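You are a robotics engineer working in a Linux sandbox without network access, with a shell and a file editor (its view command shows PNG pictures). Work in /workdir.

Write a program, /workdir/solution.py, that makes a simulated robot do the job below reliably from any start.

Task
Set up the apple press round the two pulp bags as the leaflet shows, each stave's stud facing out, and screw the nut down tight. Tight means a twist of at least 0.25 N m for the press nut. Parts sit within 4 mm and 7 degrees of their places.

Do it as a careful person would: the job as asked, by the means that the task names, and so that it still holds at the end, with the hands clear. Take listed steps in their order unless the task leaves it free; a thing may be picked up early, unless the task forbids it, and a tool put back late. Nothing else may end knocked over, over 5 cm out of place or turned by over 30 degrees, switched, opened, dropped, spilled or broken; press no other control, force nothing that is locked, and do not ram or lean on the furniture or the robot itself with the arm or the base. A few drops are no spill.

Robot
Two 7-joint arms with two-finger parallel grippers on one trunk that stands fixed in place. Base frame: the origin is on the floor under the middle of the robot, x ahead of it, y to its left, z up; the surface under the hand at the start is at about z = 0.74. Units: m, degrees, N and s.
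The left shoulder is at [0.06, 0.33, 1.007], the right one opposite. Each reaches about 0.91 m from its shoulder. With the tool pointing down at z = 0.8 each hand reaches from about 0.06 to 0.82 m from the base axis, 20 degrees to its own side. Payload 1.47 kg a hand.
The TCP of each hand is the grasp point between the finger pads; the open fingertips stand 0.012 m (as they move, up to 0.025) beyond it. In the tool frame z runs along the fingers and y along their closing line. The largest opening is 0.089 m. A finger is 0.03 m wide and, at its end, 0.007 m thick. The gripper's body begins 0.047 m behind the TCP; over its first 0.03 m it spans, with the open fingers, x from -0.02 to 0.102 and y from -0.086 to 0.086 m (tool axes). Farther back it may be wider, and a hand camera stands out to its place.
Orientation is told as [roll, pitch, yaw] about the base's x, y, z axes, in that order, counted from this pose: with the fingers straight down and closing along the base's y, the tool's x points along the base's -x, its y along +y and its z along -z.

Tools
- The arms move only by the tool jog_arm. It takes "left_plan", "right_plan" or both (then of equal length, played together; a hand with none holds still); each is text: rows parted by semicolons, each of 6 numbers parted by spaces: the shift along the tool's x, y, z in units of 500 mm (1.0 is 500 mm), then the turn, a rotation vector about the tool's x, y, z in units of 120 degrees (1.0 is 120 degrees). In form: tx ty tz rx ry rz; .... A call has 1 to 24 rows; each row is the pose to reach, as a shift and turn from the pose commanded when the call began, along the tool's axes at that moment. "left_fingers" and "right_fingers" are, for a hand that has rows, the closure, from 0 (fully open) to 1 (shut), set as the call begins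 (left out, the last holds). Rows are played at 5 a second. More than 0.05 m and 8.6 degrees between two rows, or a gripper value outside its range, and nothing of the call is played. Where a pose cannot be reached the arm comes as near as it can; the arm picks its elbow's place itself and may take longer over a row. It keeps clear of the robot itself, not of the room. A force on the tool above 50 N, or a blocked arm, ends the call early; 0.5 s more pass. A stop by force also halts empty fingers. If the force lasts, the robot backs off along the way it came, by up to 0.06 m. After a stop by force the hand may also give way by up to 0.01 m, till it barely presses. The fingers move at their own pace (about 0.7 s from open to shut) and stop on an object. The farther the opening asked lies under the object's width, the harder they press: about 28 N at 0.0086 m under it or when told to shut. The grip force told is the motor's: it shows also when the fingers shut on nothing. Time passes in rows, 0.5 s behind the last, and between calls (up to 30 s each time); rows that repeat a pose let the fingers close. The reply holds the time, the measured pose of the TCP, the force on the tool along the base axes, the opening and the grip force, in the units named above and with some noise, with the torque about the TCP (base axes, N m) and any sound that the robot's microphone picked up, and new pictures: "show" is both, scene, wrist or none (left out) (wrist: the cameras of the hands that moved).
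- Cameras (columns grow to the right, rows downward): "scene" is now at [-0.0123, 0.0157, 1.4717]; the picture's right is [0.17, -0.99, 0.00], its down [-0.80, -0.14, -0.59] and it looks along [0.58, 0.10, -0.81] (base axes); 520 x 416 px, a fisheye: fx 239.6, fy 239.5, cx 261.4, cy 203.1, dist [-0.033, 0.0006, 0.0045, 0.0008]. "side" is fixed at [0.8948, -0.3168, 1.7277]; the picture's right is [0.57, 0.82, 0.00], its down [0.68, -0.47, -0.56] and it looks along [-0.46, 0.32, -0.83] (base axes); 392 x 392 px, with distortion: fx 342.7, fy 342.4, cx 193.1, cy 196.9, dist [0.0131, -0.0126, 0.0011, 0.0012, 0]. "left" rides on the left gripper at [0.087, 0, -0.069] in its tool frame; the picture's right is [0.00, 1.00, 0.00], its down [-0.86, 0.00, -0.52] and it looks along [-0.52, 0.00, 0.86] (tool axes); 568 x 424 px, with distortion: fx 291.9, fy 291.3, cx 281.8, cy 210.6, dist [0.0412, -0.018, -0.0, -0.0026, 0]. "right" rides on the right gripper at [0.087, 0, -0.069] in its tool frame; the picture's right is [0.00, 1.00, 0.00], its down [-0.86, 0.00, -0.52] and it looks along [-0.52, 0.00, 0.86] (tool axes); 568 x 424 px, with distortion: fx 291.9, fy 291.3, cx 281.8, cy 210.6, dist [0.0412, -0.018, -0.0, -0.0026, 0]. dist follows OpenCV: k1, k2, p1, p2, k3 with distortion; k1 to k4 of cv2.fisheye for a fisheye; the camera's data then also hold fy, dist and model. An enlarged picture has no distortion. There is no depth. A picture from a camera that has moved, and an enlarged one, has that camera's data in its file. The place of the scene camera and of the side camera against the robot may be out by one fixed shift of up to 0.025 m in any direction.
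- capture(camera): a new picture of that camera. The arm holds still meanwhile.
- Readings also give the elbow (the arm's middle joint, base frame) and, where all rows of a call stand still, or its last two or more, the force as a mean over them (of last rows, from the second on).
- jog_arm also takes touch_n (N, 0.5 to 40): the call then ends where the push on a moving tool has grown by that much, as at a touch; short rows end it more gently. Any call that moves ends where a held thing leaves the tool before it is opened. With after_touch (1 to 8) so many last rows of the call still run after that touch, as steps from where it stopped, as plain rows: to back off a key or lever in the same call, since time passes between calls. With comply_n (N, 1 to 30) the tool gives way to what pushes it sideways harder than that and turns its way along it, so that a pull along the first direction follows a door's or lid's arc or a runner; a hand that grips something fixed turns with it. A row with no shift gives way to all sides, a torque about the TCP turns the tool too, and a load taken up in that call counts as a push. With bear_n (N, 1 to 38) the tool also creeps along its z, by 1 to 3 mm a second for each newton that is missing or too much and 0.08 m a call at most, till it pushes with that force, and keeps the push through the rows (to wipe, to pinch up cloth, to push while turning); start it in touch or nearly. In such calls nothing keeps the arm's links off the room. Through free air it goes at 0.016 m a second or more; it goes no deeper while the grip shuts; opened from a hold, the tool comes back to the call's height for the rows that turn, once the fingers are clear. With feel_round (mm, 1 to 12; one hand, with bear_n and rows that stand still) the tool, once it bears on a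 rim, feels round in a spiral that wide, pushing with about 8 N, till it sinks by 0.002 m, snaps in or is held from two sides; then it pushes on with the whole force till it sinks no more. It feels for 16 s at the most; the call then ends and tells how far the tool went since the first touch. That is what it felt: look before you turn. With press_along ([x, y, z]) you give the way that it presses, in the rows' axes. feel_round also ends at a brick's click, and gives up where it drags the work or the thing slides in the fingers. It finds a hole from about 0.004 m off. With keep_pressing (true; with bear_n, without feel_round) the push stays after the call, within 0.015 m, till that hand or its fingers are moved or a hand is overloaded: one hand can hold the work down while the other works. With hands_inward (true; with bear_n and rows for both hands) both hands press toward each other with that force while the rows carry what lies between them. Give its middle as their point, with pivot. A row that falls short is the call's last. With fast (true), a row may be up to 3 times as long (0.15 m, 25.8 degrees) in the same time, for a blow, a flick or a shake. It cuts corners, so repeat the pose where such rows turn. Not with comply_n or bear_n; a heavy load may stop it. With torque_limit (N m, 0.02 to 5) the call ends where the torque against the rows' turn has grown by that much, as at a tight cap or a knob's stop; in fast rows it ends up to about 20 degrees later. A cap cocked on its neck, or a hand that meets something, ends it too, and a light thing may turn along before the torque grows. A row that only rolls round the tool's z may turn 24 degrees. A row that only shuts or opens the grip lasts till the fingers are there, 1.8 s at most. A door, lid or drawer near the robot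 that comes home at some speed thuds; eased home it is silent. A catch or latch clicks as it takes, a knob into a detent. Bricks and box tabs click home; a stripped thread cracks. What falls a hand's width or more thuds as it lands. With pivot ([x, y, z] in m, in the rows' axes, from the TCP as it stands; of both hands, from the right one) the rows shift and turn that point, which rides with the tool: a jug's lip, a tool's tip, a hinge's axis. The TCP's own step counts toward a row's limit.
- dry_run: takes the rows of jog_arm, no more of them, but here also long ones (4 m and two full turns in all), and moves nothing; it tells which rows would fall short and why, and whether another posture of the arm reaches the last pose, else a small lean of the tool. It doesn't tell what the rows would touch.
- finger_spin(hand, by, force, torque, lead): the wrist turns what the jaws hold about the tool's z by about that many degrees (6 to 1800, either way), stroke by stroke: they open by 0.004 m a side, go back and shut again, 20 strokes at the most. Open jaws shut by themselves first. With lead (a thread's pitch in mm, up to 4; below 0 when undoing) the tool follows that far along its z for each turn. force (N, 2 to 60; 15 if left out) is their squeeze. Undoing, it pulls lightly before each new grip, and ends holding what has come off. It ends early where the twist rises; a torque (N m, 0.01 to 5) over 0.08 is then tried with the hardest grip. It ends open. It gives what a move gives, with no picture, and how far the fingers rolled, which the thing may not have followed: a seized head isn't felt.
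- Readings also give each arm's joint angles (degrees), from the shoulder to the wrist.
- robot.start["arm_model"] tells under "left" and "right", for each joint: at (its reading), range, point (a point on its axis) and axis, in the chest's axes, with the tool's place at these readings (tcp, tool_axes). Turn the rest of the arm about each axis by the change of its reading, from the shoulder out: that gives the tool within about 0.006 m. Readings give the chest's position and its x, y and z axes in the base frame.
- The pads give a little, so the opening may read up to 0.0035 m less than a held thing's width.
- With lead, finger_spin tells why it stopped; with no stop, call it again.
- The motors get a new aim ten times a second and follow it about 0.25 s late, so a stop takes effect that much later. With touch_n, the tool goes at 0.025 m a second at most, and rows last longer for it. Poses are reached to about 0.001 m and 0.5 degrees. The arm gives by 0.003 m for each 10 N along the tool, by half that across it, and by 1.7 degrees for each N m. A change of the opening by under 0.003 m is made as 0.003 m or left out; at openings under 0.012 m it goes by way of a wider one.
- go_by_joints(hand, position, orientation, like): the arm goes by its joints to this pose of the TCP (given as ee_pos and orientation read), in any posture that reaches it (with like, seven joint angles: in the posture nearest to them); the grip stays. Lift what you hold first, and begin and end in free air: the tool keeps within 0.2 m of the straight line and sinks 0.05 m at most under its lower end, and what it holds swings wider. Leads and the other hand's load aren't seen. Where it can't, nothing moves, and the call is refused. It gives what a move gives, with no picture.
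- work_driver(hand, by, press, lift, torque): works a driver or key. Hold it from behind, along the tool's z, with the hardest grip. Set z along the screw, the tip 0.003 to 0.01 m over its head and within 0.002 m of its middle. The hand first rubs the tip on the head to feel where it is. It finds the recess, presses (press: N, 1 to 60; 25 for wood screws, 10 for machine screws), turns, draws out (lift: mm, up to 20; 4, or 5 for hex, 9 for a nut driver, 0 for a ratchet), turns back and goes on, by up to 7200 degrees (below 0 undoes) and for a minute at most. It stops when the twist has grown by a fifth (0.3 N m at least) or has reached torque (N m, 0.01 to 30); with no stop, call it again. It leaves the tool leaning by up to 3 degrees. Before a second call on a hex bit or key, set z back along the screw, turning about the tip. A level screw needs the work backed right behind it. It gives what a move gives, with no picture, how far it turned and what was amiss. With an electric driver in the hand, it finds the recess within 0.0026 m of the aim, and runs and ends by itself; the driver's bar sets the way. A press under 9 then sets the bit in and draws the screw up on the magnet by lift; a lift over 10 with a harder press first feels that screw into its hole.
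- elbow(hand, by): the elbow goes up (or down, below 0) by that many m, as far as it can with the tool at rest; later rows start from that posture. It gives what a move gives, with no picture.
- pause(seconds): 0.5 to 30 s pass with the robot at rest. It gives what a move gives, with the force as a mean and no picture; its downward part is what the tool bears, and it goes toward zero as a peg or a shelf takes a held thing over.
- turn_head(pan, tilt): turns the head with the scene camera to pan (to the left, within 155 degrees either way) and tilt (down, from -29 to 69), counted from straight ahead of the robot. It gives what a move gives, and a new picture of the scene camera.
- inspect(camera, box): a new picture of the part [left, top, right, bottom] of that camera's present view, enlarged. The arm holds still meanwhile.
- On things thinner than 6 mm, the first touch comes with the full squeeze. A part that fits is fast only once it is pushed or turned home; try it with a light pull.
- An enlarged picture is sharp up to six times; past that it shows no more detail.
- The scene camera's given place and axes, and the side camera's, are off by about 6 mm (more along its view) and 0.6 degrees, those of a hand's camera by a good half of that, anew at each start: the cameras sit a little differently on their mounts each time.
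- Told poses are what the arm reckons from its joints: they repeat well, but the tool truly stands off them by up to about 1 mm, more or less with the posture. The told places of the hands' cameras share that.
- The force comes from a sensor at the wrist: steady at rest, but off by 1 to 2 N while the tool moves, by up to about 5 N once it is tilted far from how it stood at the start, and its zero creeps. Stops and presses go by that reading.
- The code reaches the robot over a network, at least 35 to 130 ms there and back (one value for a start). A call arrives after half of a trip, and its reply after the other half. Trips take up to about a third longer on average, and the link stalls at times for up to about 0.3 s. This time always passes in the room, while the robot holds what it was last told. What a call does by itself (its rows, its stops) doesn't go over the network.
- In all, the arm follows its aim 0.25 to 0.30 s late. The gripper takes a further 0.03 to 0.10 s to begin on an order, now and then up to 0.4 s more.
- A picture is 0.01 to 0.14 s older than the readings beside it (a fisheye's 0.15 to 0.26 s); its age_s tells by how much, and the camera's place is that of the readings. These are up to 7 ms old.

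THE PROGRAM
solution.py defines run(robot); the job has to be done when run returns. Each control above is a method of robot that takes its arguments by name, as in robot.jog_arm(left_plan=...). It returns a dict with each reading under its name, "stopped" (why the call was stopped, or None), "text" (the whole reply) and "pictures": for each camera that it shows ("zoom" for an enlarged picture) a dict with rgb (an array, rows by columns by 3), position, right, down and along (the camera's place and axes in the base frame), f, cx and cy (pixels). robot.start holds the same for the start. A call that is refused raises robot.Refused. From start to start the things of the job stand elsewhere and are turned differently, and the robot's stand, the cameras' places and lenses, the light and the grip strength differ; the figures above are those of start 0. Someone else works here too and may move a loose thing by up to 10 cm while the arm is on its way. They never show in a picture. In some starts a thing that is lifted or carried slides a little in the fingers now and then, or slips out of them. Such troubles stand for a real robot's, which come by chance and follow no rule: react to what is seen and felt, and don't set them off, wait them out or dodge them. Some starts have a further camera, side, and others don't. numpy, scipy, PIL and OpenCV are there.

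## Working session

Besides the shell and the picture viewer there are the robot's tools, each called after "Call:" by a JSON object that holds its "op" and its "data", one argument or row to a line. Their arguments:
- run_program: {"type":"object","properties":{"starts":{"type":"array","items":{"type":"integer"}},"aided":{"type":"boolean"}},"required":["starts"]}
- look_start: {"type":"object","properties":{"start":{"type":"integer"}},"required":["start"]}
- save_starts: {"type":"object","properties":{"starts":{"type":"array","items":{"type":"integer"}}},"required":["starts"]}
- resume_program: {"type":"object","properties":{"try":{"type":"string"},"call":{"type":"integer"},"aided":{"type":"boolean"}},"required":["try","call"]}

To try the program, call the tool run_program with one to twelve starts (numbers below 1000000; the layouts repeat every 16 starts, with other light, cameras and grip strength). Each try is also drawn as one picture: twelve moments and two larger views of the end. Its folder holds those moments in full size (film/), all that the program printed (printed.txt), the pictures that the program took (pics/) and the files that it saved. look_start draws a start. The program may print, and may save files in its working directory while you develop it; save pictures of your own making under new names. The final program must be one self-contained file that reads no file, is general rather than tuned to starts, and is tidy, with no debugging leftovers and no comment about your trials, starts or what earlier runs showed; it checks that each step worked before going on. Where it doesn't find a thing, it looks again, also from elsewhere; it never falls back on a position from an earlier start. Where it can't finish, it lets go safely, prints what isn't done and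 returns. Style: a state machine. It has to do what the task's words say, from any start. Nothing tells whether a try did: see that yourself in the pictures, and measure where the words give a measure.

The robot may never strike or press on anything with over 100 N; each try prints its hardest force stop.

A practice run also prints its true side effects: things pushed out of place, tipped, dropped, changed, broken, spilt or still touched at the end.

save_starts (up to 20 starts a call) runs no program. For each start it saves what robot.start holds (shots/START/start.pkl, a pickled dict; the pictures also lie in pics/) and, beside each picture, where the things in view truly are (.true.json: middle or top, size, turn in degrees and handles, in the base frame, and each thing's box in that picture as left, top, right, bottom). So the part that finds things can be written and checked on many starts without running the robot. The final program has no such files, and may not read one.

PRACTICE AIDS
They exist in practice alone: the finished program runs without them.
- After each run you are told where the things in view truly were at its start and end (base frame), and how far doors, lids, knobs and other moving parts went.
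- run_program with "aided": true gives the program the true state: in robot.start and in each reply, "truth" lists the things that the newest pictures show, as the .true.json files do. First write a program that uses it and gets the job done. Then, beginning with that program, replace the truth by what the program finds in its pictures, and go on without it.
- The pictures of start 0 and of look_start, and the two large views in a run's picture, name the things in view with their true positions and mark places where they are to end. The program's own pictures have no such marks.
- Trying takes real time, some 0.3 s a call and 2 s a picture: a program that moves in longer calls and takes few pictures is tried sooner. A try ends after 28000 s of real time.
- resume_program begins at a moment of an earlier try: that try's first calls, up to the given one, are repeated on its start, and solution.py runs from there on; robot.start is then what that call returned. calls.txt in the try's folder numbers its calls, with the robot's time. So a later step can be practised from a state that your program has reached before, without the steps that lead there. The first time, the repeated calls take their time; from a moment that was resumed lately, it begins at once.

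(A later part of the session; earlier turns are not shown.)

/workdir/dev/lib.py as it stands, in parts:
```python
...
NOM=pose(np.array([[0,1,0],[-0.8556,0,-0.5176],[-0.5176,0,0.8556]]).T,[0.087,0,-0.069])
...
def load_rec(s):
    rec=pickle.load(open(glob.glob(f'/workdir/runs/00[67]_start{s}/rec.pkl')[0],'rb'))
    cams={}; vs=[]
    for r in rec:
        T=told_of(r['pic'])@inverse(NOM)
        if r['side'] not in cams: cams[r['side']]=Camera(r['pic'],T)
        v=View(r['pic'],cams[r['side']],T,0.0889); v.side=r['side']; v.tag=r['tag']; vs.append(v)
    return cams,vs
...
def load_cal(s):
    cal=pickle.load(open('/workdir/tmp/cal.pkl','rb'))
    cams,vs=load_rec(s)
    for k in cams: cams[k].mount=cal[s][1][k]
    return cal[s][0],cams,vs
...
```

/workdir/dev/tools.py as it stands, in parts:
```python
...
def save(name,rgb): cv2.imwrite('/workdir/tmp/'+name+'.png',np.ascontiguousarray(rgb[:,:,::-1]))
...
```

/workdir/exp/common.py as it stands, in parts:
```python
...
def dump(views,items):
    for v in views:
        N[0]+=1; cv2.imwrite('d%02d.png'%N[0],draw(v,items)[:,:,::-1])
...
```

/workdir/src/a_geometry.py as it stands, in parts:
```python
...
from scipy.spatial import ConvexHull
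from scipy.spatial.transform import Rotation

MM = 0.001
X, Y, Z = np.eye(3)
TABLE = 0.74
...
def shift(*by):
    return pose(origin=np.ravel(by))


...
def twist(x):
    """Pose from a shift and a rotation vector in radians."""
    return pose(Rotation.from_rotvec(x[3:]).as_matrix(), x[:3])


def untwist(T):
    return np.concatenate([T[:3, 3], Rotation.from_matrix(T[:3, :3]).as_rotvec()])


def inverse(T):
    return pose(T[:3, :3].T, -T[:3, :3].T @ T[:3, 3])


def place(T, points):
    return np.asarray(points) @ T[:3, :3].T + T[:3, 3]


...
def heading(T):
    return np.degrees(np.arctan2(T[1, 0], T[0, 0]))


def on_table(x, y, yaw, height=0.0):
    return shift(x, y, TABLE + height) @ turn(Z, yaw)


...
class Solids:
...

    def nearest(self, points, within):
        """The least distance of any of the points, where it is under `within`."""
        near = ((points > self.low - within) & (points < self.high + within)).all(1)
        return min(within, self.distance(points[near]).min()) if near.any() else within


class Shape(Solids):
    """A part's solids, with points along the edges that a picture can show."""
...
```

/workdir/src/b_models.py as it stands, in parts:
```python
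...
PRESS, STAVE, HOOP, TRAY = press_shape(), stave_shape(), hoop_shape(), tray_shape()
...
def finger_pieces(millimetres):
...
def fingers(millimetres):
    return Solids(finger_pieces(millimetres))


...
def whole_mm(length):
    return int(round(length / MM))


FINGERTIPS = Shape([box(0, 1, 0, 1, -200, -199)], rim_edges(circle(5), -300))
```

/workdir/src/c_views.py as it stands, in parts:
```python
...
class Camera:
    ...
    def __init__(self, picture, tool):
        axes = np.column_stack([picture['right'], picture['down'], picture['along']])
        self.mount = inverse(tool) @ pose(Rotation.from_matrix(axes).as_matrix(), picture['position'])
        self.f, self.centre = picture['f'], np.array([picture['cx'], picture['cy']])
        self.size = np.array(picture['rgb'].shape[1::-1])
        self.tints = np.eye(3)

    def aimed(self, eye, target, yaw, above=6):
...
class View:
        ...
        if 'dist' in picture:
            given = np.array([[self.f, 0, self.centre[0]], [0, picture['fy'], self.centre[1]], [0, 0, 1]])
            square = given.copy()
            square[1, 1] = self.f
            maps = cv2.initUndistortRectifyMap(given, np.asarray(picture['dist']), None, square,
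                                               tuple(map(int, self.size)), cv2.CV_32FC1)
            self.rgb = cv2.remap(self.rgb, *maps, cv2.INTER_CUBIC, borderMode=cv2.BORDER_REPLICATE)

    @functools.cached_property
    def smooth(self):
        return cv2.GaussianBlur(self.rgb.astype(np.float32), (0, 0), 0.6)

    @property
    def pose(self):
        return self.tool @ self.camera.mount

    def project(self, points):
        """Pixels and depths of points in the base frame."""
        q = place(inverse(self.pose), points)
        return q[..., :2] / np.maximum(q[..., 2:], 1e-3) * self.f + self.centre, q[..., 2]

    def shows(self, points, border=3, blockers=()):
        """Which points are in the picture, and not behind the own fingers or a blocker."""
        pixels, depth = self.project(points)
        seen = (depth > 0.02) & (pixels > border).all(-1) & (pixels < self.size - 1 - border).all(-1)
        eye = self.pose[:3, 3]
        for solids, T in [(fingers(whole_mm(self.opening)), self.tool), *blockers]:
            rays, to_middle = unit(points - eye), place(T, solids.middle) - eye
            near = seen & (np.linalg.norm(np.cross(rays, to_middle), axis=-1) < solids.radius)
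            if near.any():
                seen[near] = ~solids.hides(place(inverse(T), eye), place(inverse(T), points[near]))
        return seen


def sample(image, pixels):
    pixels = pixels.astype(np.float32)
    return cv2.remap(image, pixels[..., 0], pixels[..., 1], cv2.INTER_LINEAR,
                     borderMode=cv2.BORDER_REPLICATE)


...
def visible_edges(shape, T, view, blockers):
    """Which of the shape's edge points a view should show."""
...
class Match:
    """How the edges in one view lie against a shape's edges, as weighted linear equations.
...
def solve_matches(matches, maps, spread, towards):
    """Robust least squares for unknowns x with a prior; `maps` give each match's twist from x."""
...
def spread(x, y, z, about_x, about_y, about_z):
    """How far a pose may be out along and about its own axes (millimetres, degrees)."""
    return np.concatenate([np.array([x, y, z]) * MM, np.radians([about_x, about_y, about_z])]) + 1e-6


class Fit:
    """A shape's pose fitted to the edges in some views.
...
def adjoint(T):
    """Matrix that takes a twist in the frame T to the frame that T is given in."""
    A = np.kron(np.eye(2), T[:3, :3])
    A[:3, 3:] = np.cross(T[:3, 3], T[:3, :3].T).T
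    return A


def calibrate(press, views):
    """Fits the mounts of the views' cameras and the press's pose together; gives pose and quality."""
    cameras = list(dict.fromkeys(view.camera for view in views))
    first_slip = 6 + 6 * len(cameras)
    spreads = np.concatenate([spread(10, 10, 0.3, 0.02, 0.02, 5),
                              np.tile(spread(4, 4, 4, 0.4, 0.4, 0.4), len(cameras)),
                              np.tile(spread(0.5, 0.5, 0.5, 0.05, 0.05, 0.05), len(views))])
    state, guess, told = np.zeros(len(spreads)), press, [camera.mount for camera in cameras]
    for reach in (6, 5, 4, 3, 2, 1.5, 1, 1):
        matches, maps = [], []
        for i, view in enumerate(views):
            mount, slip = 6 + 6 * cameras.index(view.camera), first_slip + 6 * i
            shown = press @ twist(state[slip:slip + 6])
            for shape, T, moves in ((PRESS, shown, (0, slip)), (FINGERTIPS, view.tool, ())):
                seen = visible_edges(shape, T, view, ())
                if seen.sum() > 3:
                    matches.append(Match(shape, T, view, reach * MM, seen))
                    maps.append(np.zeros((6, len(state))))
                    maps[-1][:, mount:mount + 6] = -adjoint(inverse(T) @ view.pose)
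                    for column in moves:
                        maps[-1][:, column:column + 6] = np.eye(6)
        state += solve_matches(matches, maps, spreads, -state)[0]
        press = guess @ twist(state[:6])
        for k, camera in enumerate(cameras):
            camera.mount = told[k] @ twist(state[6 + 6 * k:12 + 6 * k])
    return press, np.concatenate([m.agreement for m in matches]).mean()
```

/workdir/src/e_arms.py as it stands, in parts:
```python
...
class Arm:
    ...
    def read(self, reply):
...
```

View /workdir/tmp/a.png

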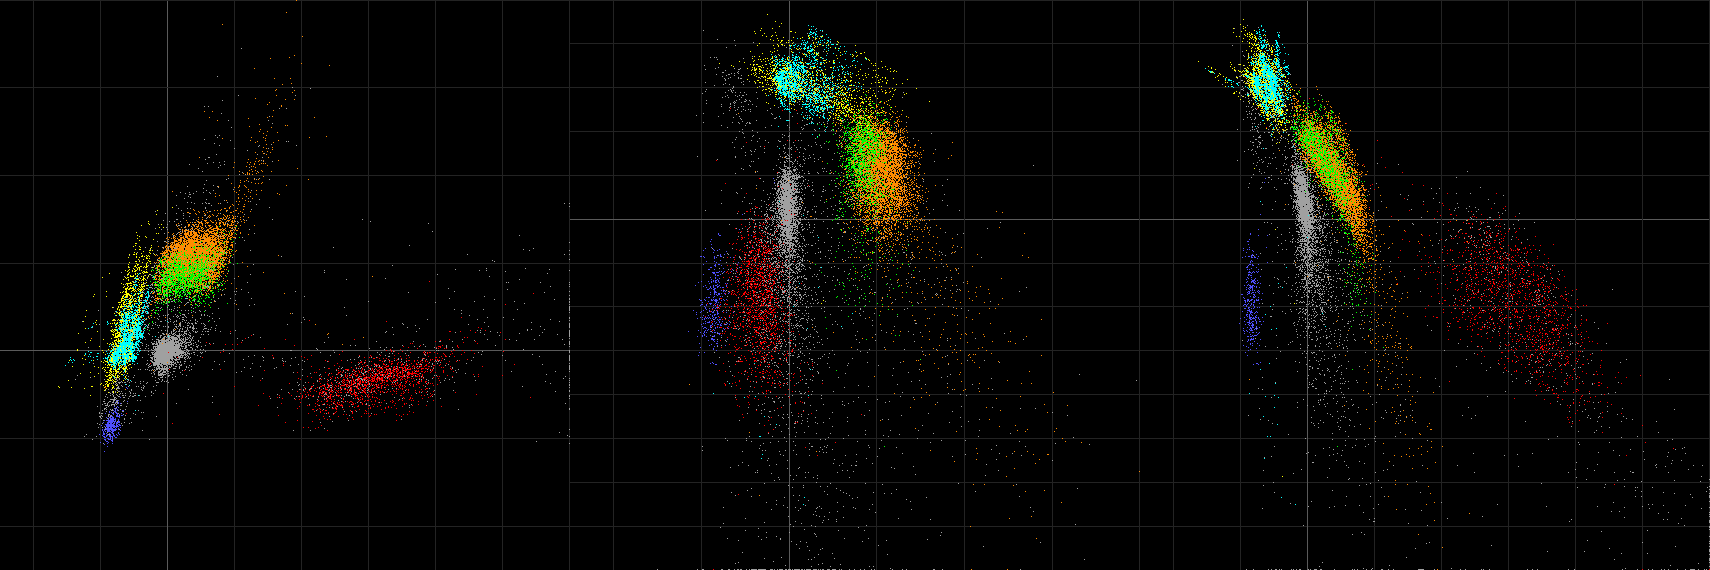

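```bash
cd /workdir && python3 - <<'EOF'
s=open('src/b_models.py').read()
i=s.index('FINGERTIPS =')
s=s[:i]+'''def fingertip_shape():
    """The open fingertips' outline as the hand's own camera sees it."""
    ends = [((-15.1, 44.9, -22), (-15.1, 44.9, 7)), ((-11, 44.9, 11), (11, 44.9, 11)),
            ((15.3, 47.4, 10.2), (15.3, 51.1, 10.2)), ((15.3, 52.15, -2), (15.3, 52.15, 7.2))]
    edges = [(*np.multiply(pair, [1, side, 1]), X, Z) for pair in ends for side in (1, -1)]
    return Shape(finger_pieces(89), edges, 2.5)


FINGERTIPS = fingertip_shape()
'''
open('src/b_models.py','w').write(s)
s=open('src/c_views.py').read()
i=s.index('def calibrate(')
s=s[:i]+'''def calibrate(press, views):
    """Fits the cameras' mounts and the press's pose together, by the press and the open fingers."""
    cameras = list(dict.fromkeys(view.camera for view in views))
    first_slip = 6 + 6 * len(cameras)
    spreads = np.concatenate([spread(10, 10, 0.3, 0.02, 0.02, 5),
                              np.tile(spread(4, 4, 4, 0.4, 0.4, 0.4), len(cameras)),
                              np.tile(spread(0.5, 0.5, 0.5, 0.05, 0.05, 0.05), len(views))])
    state, guess, told = np.zeros(len(spreads)), press, [camera.mount for camera in cameras]
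    for step, reach in enumerate((8, 7, 6, 5, 4, 3, 2.5, 2, 1.5, 1, 1)):
        matches, maps = [], []
        for i, view in enumerate(views):
            mount, slip = 6 + 6 * cameras.index(view.camera), first_slip + 6 * i
            shown = press @ twist(state[slip:slip + 6])
            for shape, T, moves in ((PRESS, shown, (0, slip)), (FINGERTIPS, view.tool, ())):
                seen = visible_edges(shape, T, view, ()) if moves else view.frames(place(T, shape.points), 5)
                if seen.sum() > 3 and (step > 2 or not moves):
                    matches.append(Match(shape, T, view, reach * MM, seen))
                    maps.append(np.zeros((6, len(state))))
                    maps[-1][:, mount:mount + 6] = -adjoint(inverse(T) @ view.pose)
                    for column in moves:
                        maps[-1][:, column:column + 6] = np.eye(6)
        state += solve_matches(matches, maps, spreads, -state)[0]
        press = guess @ twist(state[:6])
        for k, camera in enumerate(cameras):
            camera.mount = told[k] @ twist(state[6 + 6 * k:12 + 6 * k])
    return press, np.concatenate([m.agreement for m in matches]).mean()
'''
s=s.replace('''    def shows(self, points, border=3, blockers=()):
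        """Which points are in the picture, and not behind the own fingers or a blocker."""
        pixels, depth = self.project(points)
        seen = (depth > 0.02) & (pixels > border).all(-1) & (pixels < self.size - 1 - border).all(-1)
        eye = self.pose[:3, 3]
''','''    def frames(self, points, border):
        pixels, depth = self.project(points)
        return (depth > 0.02) & (pixels > border).all(-1) & (pixels < self.size - 1 - border).all(-1)

    def shows(self, points, border=3, blockers=()):
        """Which points are in the picture, and not behind the own fingers or a blocker."""
        seen, eye = self.frames(points, border), self.pose[:3, 3]
''')
open('src/c_views.py','w').write(s)
EOF
cat > tmp/cal.py <<'EOF'
import sys; sys.path.insert(0,'/workdir/dev')
from lib import *
import re
out={}
for s in range(16,32):
    cams,vs=load_rec(s)
    txt=open(glob.glob(f'/workdir/runs/00[67]_start{s}/printed.txt')[0]).read()
    C=[float(x) for x in [l for l in txt.split('\n') if l.startswith('[')][0].strip('[]').split()]
    pv=[v for v in vs if v.tag=='press']; sv=[v for v in vs if v.tag=='survey']
    t=time.time()
    fits=[Fit(PRESS,on_table(C[0],C[1],y),pv,spread(10,10,.1,.01,.01,10),(10,6,4,2),play=4) for y in (-12,0,12)]
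    f=max(fits,key=lambda f:f.quality)
    P,q=calibrate(f.pose,pv+sv)
    qs=[Match(FINGERTIPS,v.tool,v,MM,np.ones(len(FINGERTIPS.points),bool)).agreement.mean() for v in sv]
    print(s,(P[:3,3]*1000).round(1),round(heading(P),1),'q %.2f %.2f fing %.2f %.2f'%(f.quality,q,np.mean(qs[:5]),np.mean(qs[5:])),*[np.r_[untwist(inverse(NOM)@c.mount)[:3]*1000,np.degrees(untwist(inverse(NOM)@c.mount)[3:])].round(2) for c in cams.values()],'%.1fs'%(time.time()-t))
    out[s]=(P,{k:c.mount for k,c in cams.items()})
pickle.dump(out,open('/workdir/tmp/cal.pkl','wb'))
EOF
python3 tmp/cal.py
```

```text
16 [484.1  50.3 739.8] 0.0 q 0.95 0.95 fing 0.97 0.97 [ 0.51 -0.3   2.   -0.28  0.13 -0.1 ] [-2.85 -0.33  1.62 -0.23  0.1   0.16] 1.7s
17 [ 534.4 -100.2  739.8] -0.1 q 0.96 0.94 fing 0.94 0.94 [ 1.6   0.18  1.29 -0.05 -0.15  0.09] [ 1.59 -2.36 -4.31  0.12 -0.05  0.07] 1.6s
18 [484.3   0.6 739.5] -0.0 q 0.95 0.88 fing 0.94 0.97 [ 2.85 -1.37 -3.38  0.23  0.37  0.02] [ 0.72  0.05 -0.09  0.13  0.06  0.07] 1.8s
19 [ 484.  -100.6  739.9] 0.0 q 0.91 0.82 fing 0.97 0.96 [ 2.46  0.94 -6.52 -0.08  0.06 -0.1 ] [ 2.88 -1.67 -1.43 -0.38  0.25  0.25] 1.7s
20 [484.4   0.4 740. ] 0.0 q 0.96 0.90 fing 0.97 0.96 [ 0.48  1.63  4.97  0.01 -0.04  0.09] [ 0.83  0.83  4.27 -0.11  0.1   0.33] 1.7s
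21 [485.2 100.6 740. ] -0.1 q 0.96 0.94 fing 0.96 0.97 [-1.03 -3.25  1.5   0.17 -0.02 -0.08] [-2.33 -0.6   0.91 -0.01  0.16 -0.07] 1.6s
22 [535.4 100.3 739.9] -0.0 q 0.96 0.90 fing 0.97 0.93 [-1.41  0.6  -8.7   0.15  0.21 -0.11] [-0.96  1.68  2.07 -0.08  0.06 -0.27] 1.7s
23 [534.2 -50.7 739.8] -0.0 q 0.95 0.94 fing 0.94 0.94 [ 3.17 -4.85  2.75  0.11  0.    0.2 ] [ 1.25  0.03  9.31 -0.13 -0.13  0.29] 1.6s
24 [534.9 -51.4 739.7] -0.0 q 0.95 0.88 fing 0.92 0.92 [ 1.06  1.02  0.81  0.01  0.   -0.44] [-0.16 -0.92 -1.29 -0.29 -0.02 -0.54] 1.6s
25 [535.4 -50.4 739.7] -0.0 q 0.87 0.94 fing 0.97 0.96 [ 0.66  2.42  6.83 -0.27  0.12  0.22] [ 0.48 -1.92  2.95  0.05 -0.17  0.57] 1.7s
26 [485.7  99.5 739.9] -0.0 q 0.94 0.93 fing 0.90 0.97 [-1.2  -2.61  2.89  0.31  0.03  0.07] [ 2.71  1.74  5.27 -0.28 -0.02 -0.3 ] 1.7s
27 [535.    1.1 740. ] 0.0 q 0.95 0.92 fing 0.96 0.96 [-0.99  0.22 -4.38 -0.19  0.02  0.51] [ 0.27  2.45 -4.65 -0.16  0.11  0.07] 1.7s
28 [484.8  -0.3 739.5] 0.1 q 0.95 0.88 fing 0.96 0.96 [-3.44  1.91 -6.03  0.15 -0.04  0.04] [-6.21  0.62 -1.61 -0.08  0.18  0.22] 1.6s
29 [484.7  -0.8 739.8] -0.0 q 0.97 0.93 fing 0.96 0.98 [-1.58  0.87  0.07  0.11 -0.14 -0.08] [ 1.08 -0.61 -8.73  0.01 -0.24  0.06] 1.8s
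30 [483.8  -0.4 739.7] -0.0 q 0.96 0.93 fing 0.96 0.98 [ 0.41  2.43 -0.13 -0.03  0.19 -0.31] [-1.79  1.32  2.9   0.25  0.07 -0.1 ] 1.7s
31 [584.5 -50.6 739.9] -0.1 q 0.76 0.90 fing 0.94 0.95 [-4.96  1.61 -0.04 -0.01  0.1   0.19] [-0.42 -2.95  0.29  0.06  0.07  0.12] 1.4s
```

```bash
cd /workdir && python3 - <<'EOF'
s=open('src/c_views.py').read()
s=s.replace("        self.tints = np.eye(3)\n","        self.table_tone = None\n")
open('src/c_views.py','w').write(s)
EOF
cat > src/d_search.py <<'EOF'


# ---------------------------------------------------------------- finding things by their colours

WOOD, PALE, RED, WHITE, GREY = range(5)
CELL = 4 * MM


def tones(rgb):
    """Redness, yellowness and lightness on a log scale."""
    red, green, blue = np.moveaxis(np.log(np.maximum(rgb, 0) + 6), -1, 0)
    return np.stack([red - green, green - blue, (red + green + blue) / 3], -1)


def table_tone(views):
    """The commonest colour on the bench as these views show it."""
    spots = np.mgrid[0.3:0.7:0.01, -0.55:0.55:0.01, TABLE:TABLE + 0.5].reshape(3, -1).T
    found = np.vstack([tones(sample(v.smooth, v.project(spots[v.shows(spots)])[0][None])[0]) for v in views])
    tone = np.median(found, 0)
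    for within in (0.12, 0.08):
        tone = np.median(found[np.linalg.norm((found - tone)[:, :2], axis=1) < within], 0)
    return tone.astype(np.float32)


def colours(view):
    """How much each pixel looks like each of the parts' colours, and whether it is free of the fingers."""
    def ramp(x, start, end):
        return np.clip((x - start) / (end - start), 0, 1)
    red, yellow, light = np.moveaxis(tones(view.smooth) - view.camera.table_tone, -1, 0)
    maps = [ramp(yellow, 0.06, 0.16) * ramp(red - 0.45 * yellow, -0.16, -0.09) * ramp(red - yellow, 0.2, 0.05),
            ramp(light, 0.15, 0.45) * ramp(red, 0.0, -0.07) * ramp(yellow, -0.16, -0.07),
            ramp(red - yellow, 0.15, 0.4), ramp(light, 0.1, 0.35) * ramp(yellow, -0.03, -0.11),
            ramp(red + yellow, -0.08, -0.22) * ramp(light, 0.2, 0.0), np.ones_like(red)]
    maps = np.dstack(maps).astype(np.float32)
    for piece in fingers(whole_mm(view.opening)).pieces:
        corners = view.project(place(view.tool, piece))[0].clip(-2000, 2000)
        cv2.fillConvexPoly(maps[..., -1].copy(), cv2.convexHull(corners.astype(np.int32)), 0)
        mask = cv2.fillConvexPoly(np.zeros(red.shape, np.uint8), cv2.convexHull(corners.astype(np.int32)), 1)
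        maps[cv2.dilate(mask, np.ones((9, 9))) > 0] = 0
    return maps


class Space:
    """A grid over the bench that tells in what share of the views each cell shows each colour."""

    def __init__(self, views, low, high):
        self.low = np.array([*low, TABLE])
        self.size = np.ceil((np.subtract(high, low)) / CELL).astype(int)
        self.maps, self.layers = [(view, colours(view)) for view in views], {}

    def layer(self, k):
        if k not in self.layers:
            total = np.zeros((*self.size, 6), np.float32)
            for view, maps in self.maps:
                lens = np.array([[view.f, 0, view.centre[0]], [0, view.f, view.centre[1]], [0, 0, 1]])
                grid = np.array([[0, CELL, self.low[0]], [CELL, 0, self.low[1]], [0, 0, TABLE + k * CELL], [0, 0, 1]])
                for three in (slice(0, 3), slice(3, 6)):
                    total[..., three] += cv2.warpPerspective(
                        maps[..., three], lens @ inverse(view.pose)[:3] @ grid, tuple(map(int, self.size[::-1])),
                        flags=cv2.INTER_LINEAR | cv2.WARP_INVERSE_MAP)
            self.layers[k] = np.moveaxis(total[..., :5] / (total[..., 5:] + 0.3), -1, 0).copy()
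        return self.layers[k]

    def likeness(self, colour, inside, outside):
        """For each place on the bench, how much more of the colour is inside a shape than round it."""
        edge = int(abs(np.vstack([inside, outside])[:, :2]).max() / CELL) + 2
        total = np.zeros(self.size + 2 * edge, np.float32)
        for points, sign in ((inside, 1), (outside, -1)):
            cells = np.round(points[points[:, 2] > -CELL / 2] / CELL).astype(int)
            part = np.zeros_like(total)
            for i, j, k in cells:
                part[edge - i:, edge - j:][:self.size[0], :self.size[1]] += self.layer(k)[colour]
            total += sign / len(cells) * part
        return total[edge:-edge, edge:-edge]

    def guesses(self, shape, colour, stances, count):
        """The likeliest places for a shape, each with its likeliest stances: lists of (likeness, pose)."""
        maps = np.array([self.likeness(colour, *(place(T, p) for p in shape.probes)) for T in stances])
        middles = np.round([place(T, shape.middle)[:2] / CELL for T in stances]).astype(int)
        maps = np.array([np.roll(m, by, (0, 1)) for m, by in zip(maps, middles)])
        best = maps.max(0)
        peaks = np.argwhere((best == ndimage.maximum_filter(best, 5)) & (best > 0.08))
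        for i, j in sorted(peaks, key=lambda peak: -best[tuple(peak)])[:count]:
            i0, j0 = max(i - 2, 0), max(j - 2, 0)
            near = maps[:, i0:i + 3, j0:j + 3]
            found = []
            for k in np.argsort(-near.max((1, 2)))[:4]:
                cell = np.unravel_index(near[k].argmax(), near[k].shape) + np.array([i0, j0]) - middles[k]
                found.append((near[k].max(), shift(self.low + [*cell * CELL, 0]) @ stances[k]))
            yield found
EOF
python3 - <<'EOF'
s=open('/workdir/src/a_geometry.py').read()
s=s.replace('''    def nearest(self, points, within):''','''    @functools.cached_property
    def probes(self):
        """Some points inside the solids, and some a little outside."""
        points = qmc.Halton(3, scramble=False).random(20000) * (self.high - self.low + 16 * MM) + self.low - 8 * MM
        distance = self.distance(points)
        return points[distance < -0.5 * MM][:48], points[(distance > 4 * MM) & (distance < 8 * MM)][:80]

    def nearest(self, points, within):''')
s=s.replace("from scipy.spatial.transform import Rotation\n","from scipy.spatial.transform import Rotation\nfrom scipy.stats import qmc\n")
open('/workdir/src/a_geometry.py','w').write(s)
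EOF
cat > tmp/d1.py <<'EOF'
import sys; sys.path.insert(0,'/workdir/dev')
from lib import *
ims=[]
for s,k in ((19,7),(25,1),(28,2),(24,8),(27,6),(21,3)):
    P,cams,vs=load_cal(s); sv=[v for v in vs if v.tag=='survey']
    for c in cams.values(): c.table_tone=table_tone([v for v in sv if v.camera is c])
    m=colours(sv[k])
    pal=np.array([(255,140,0),(0,255,255),(255,0,0),(255,255,255),(60,60,255),(0,30,0)],float)
    ims+= [sv[k].rgb,(m@pal).clip(0,255).astype(np.uint8)]
M=grid(ims,4); save('a',cv2.resize(M,None,fx=.78,fy=.78,interpolation=cv2.INTER_AREA))
EOF
python3 tmp/d1.py
```

```text
(no output)
```

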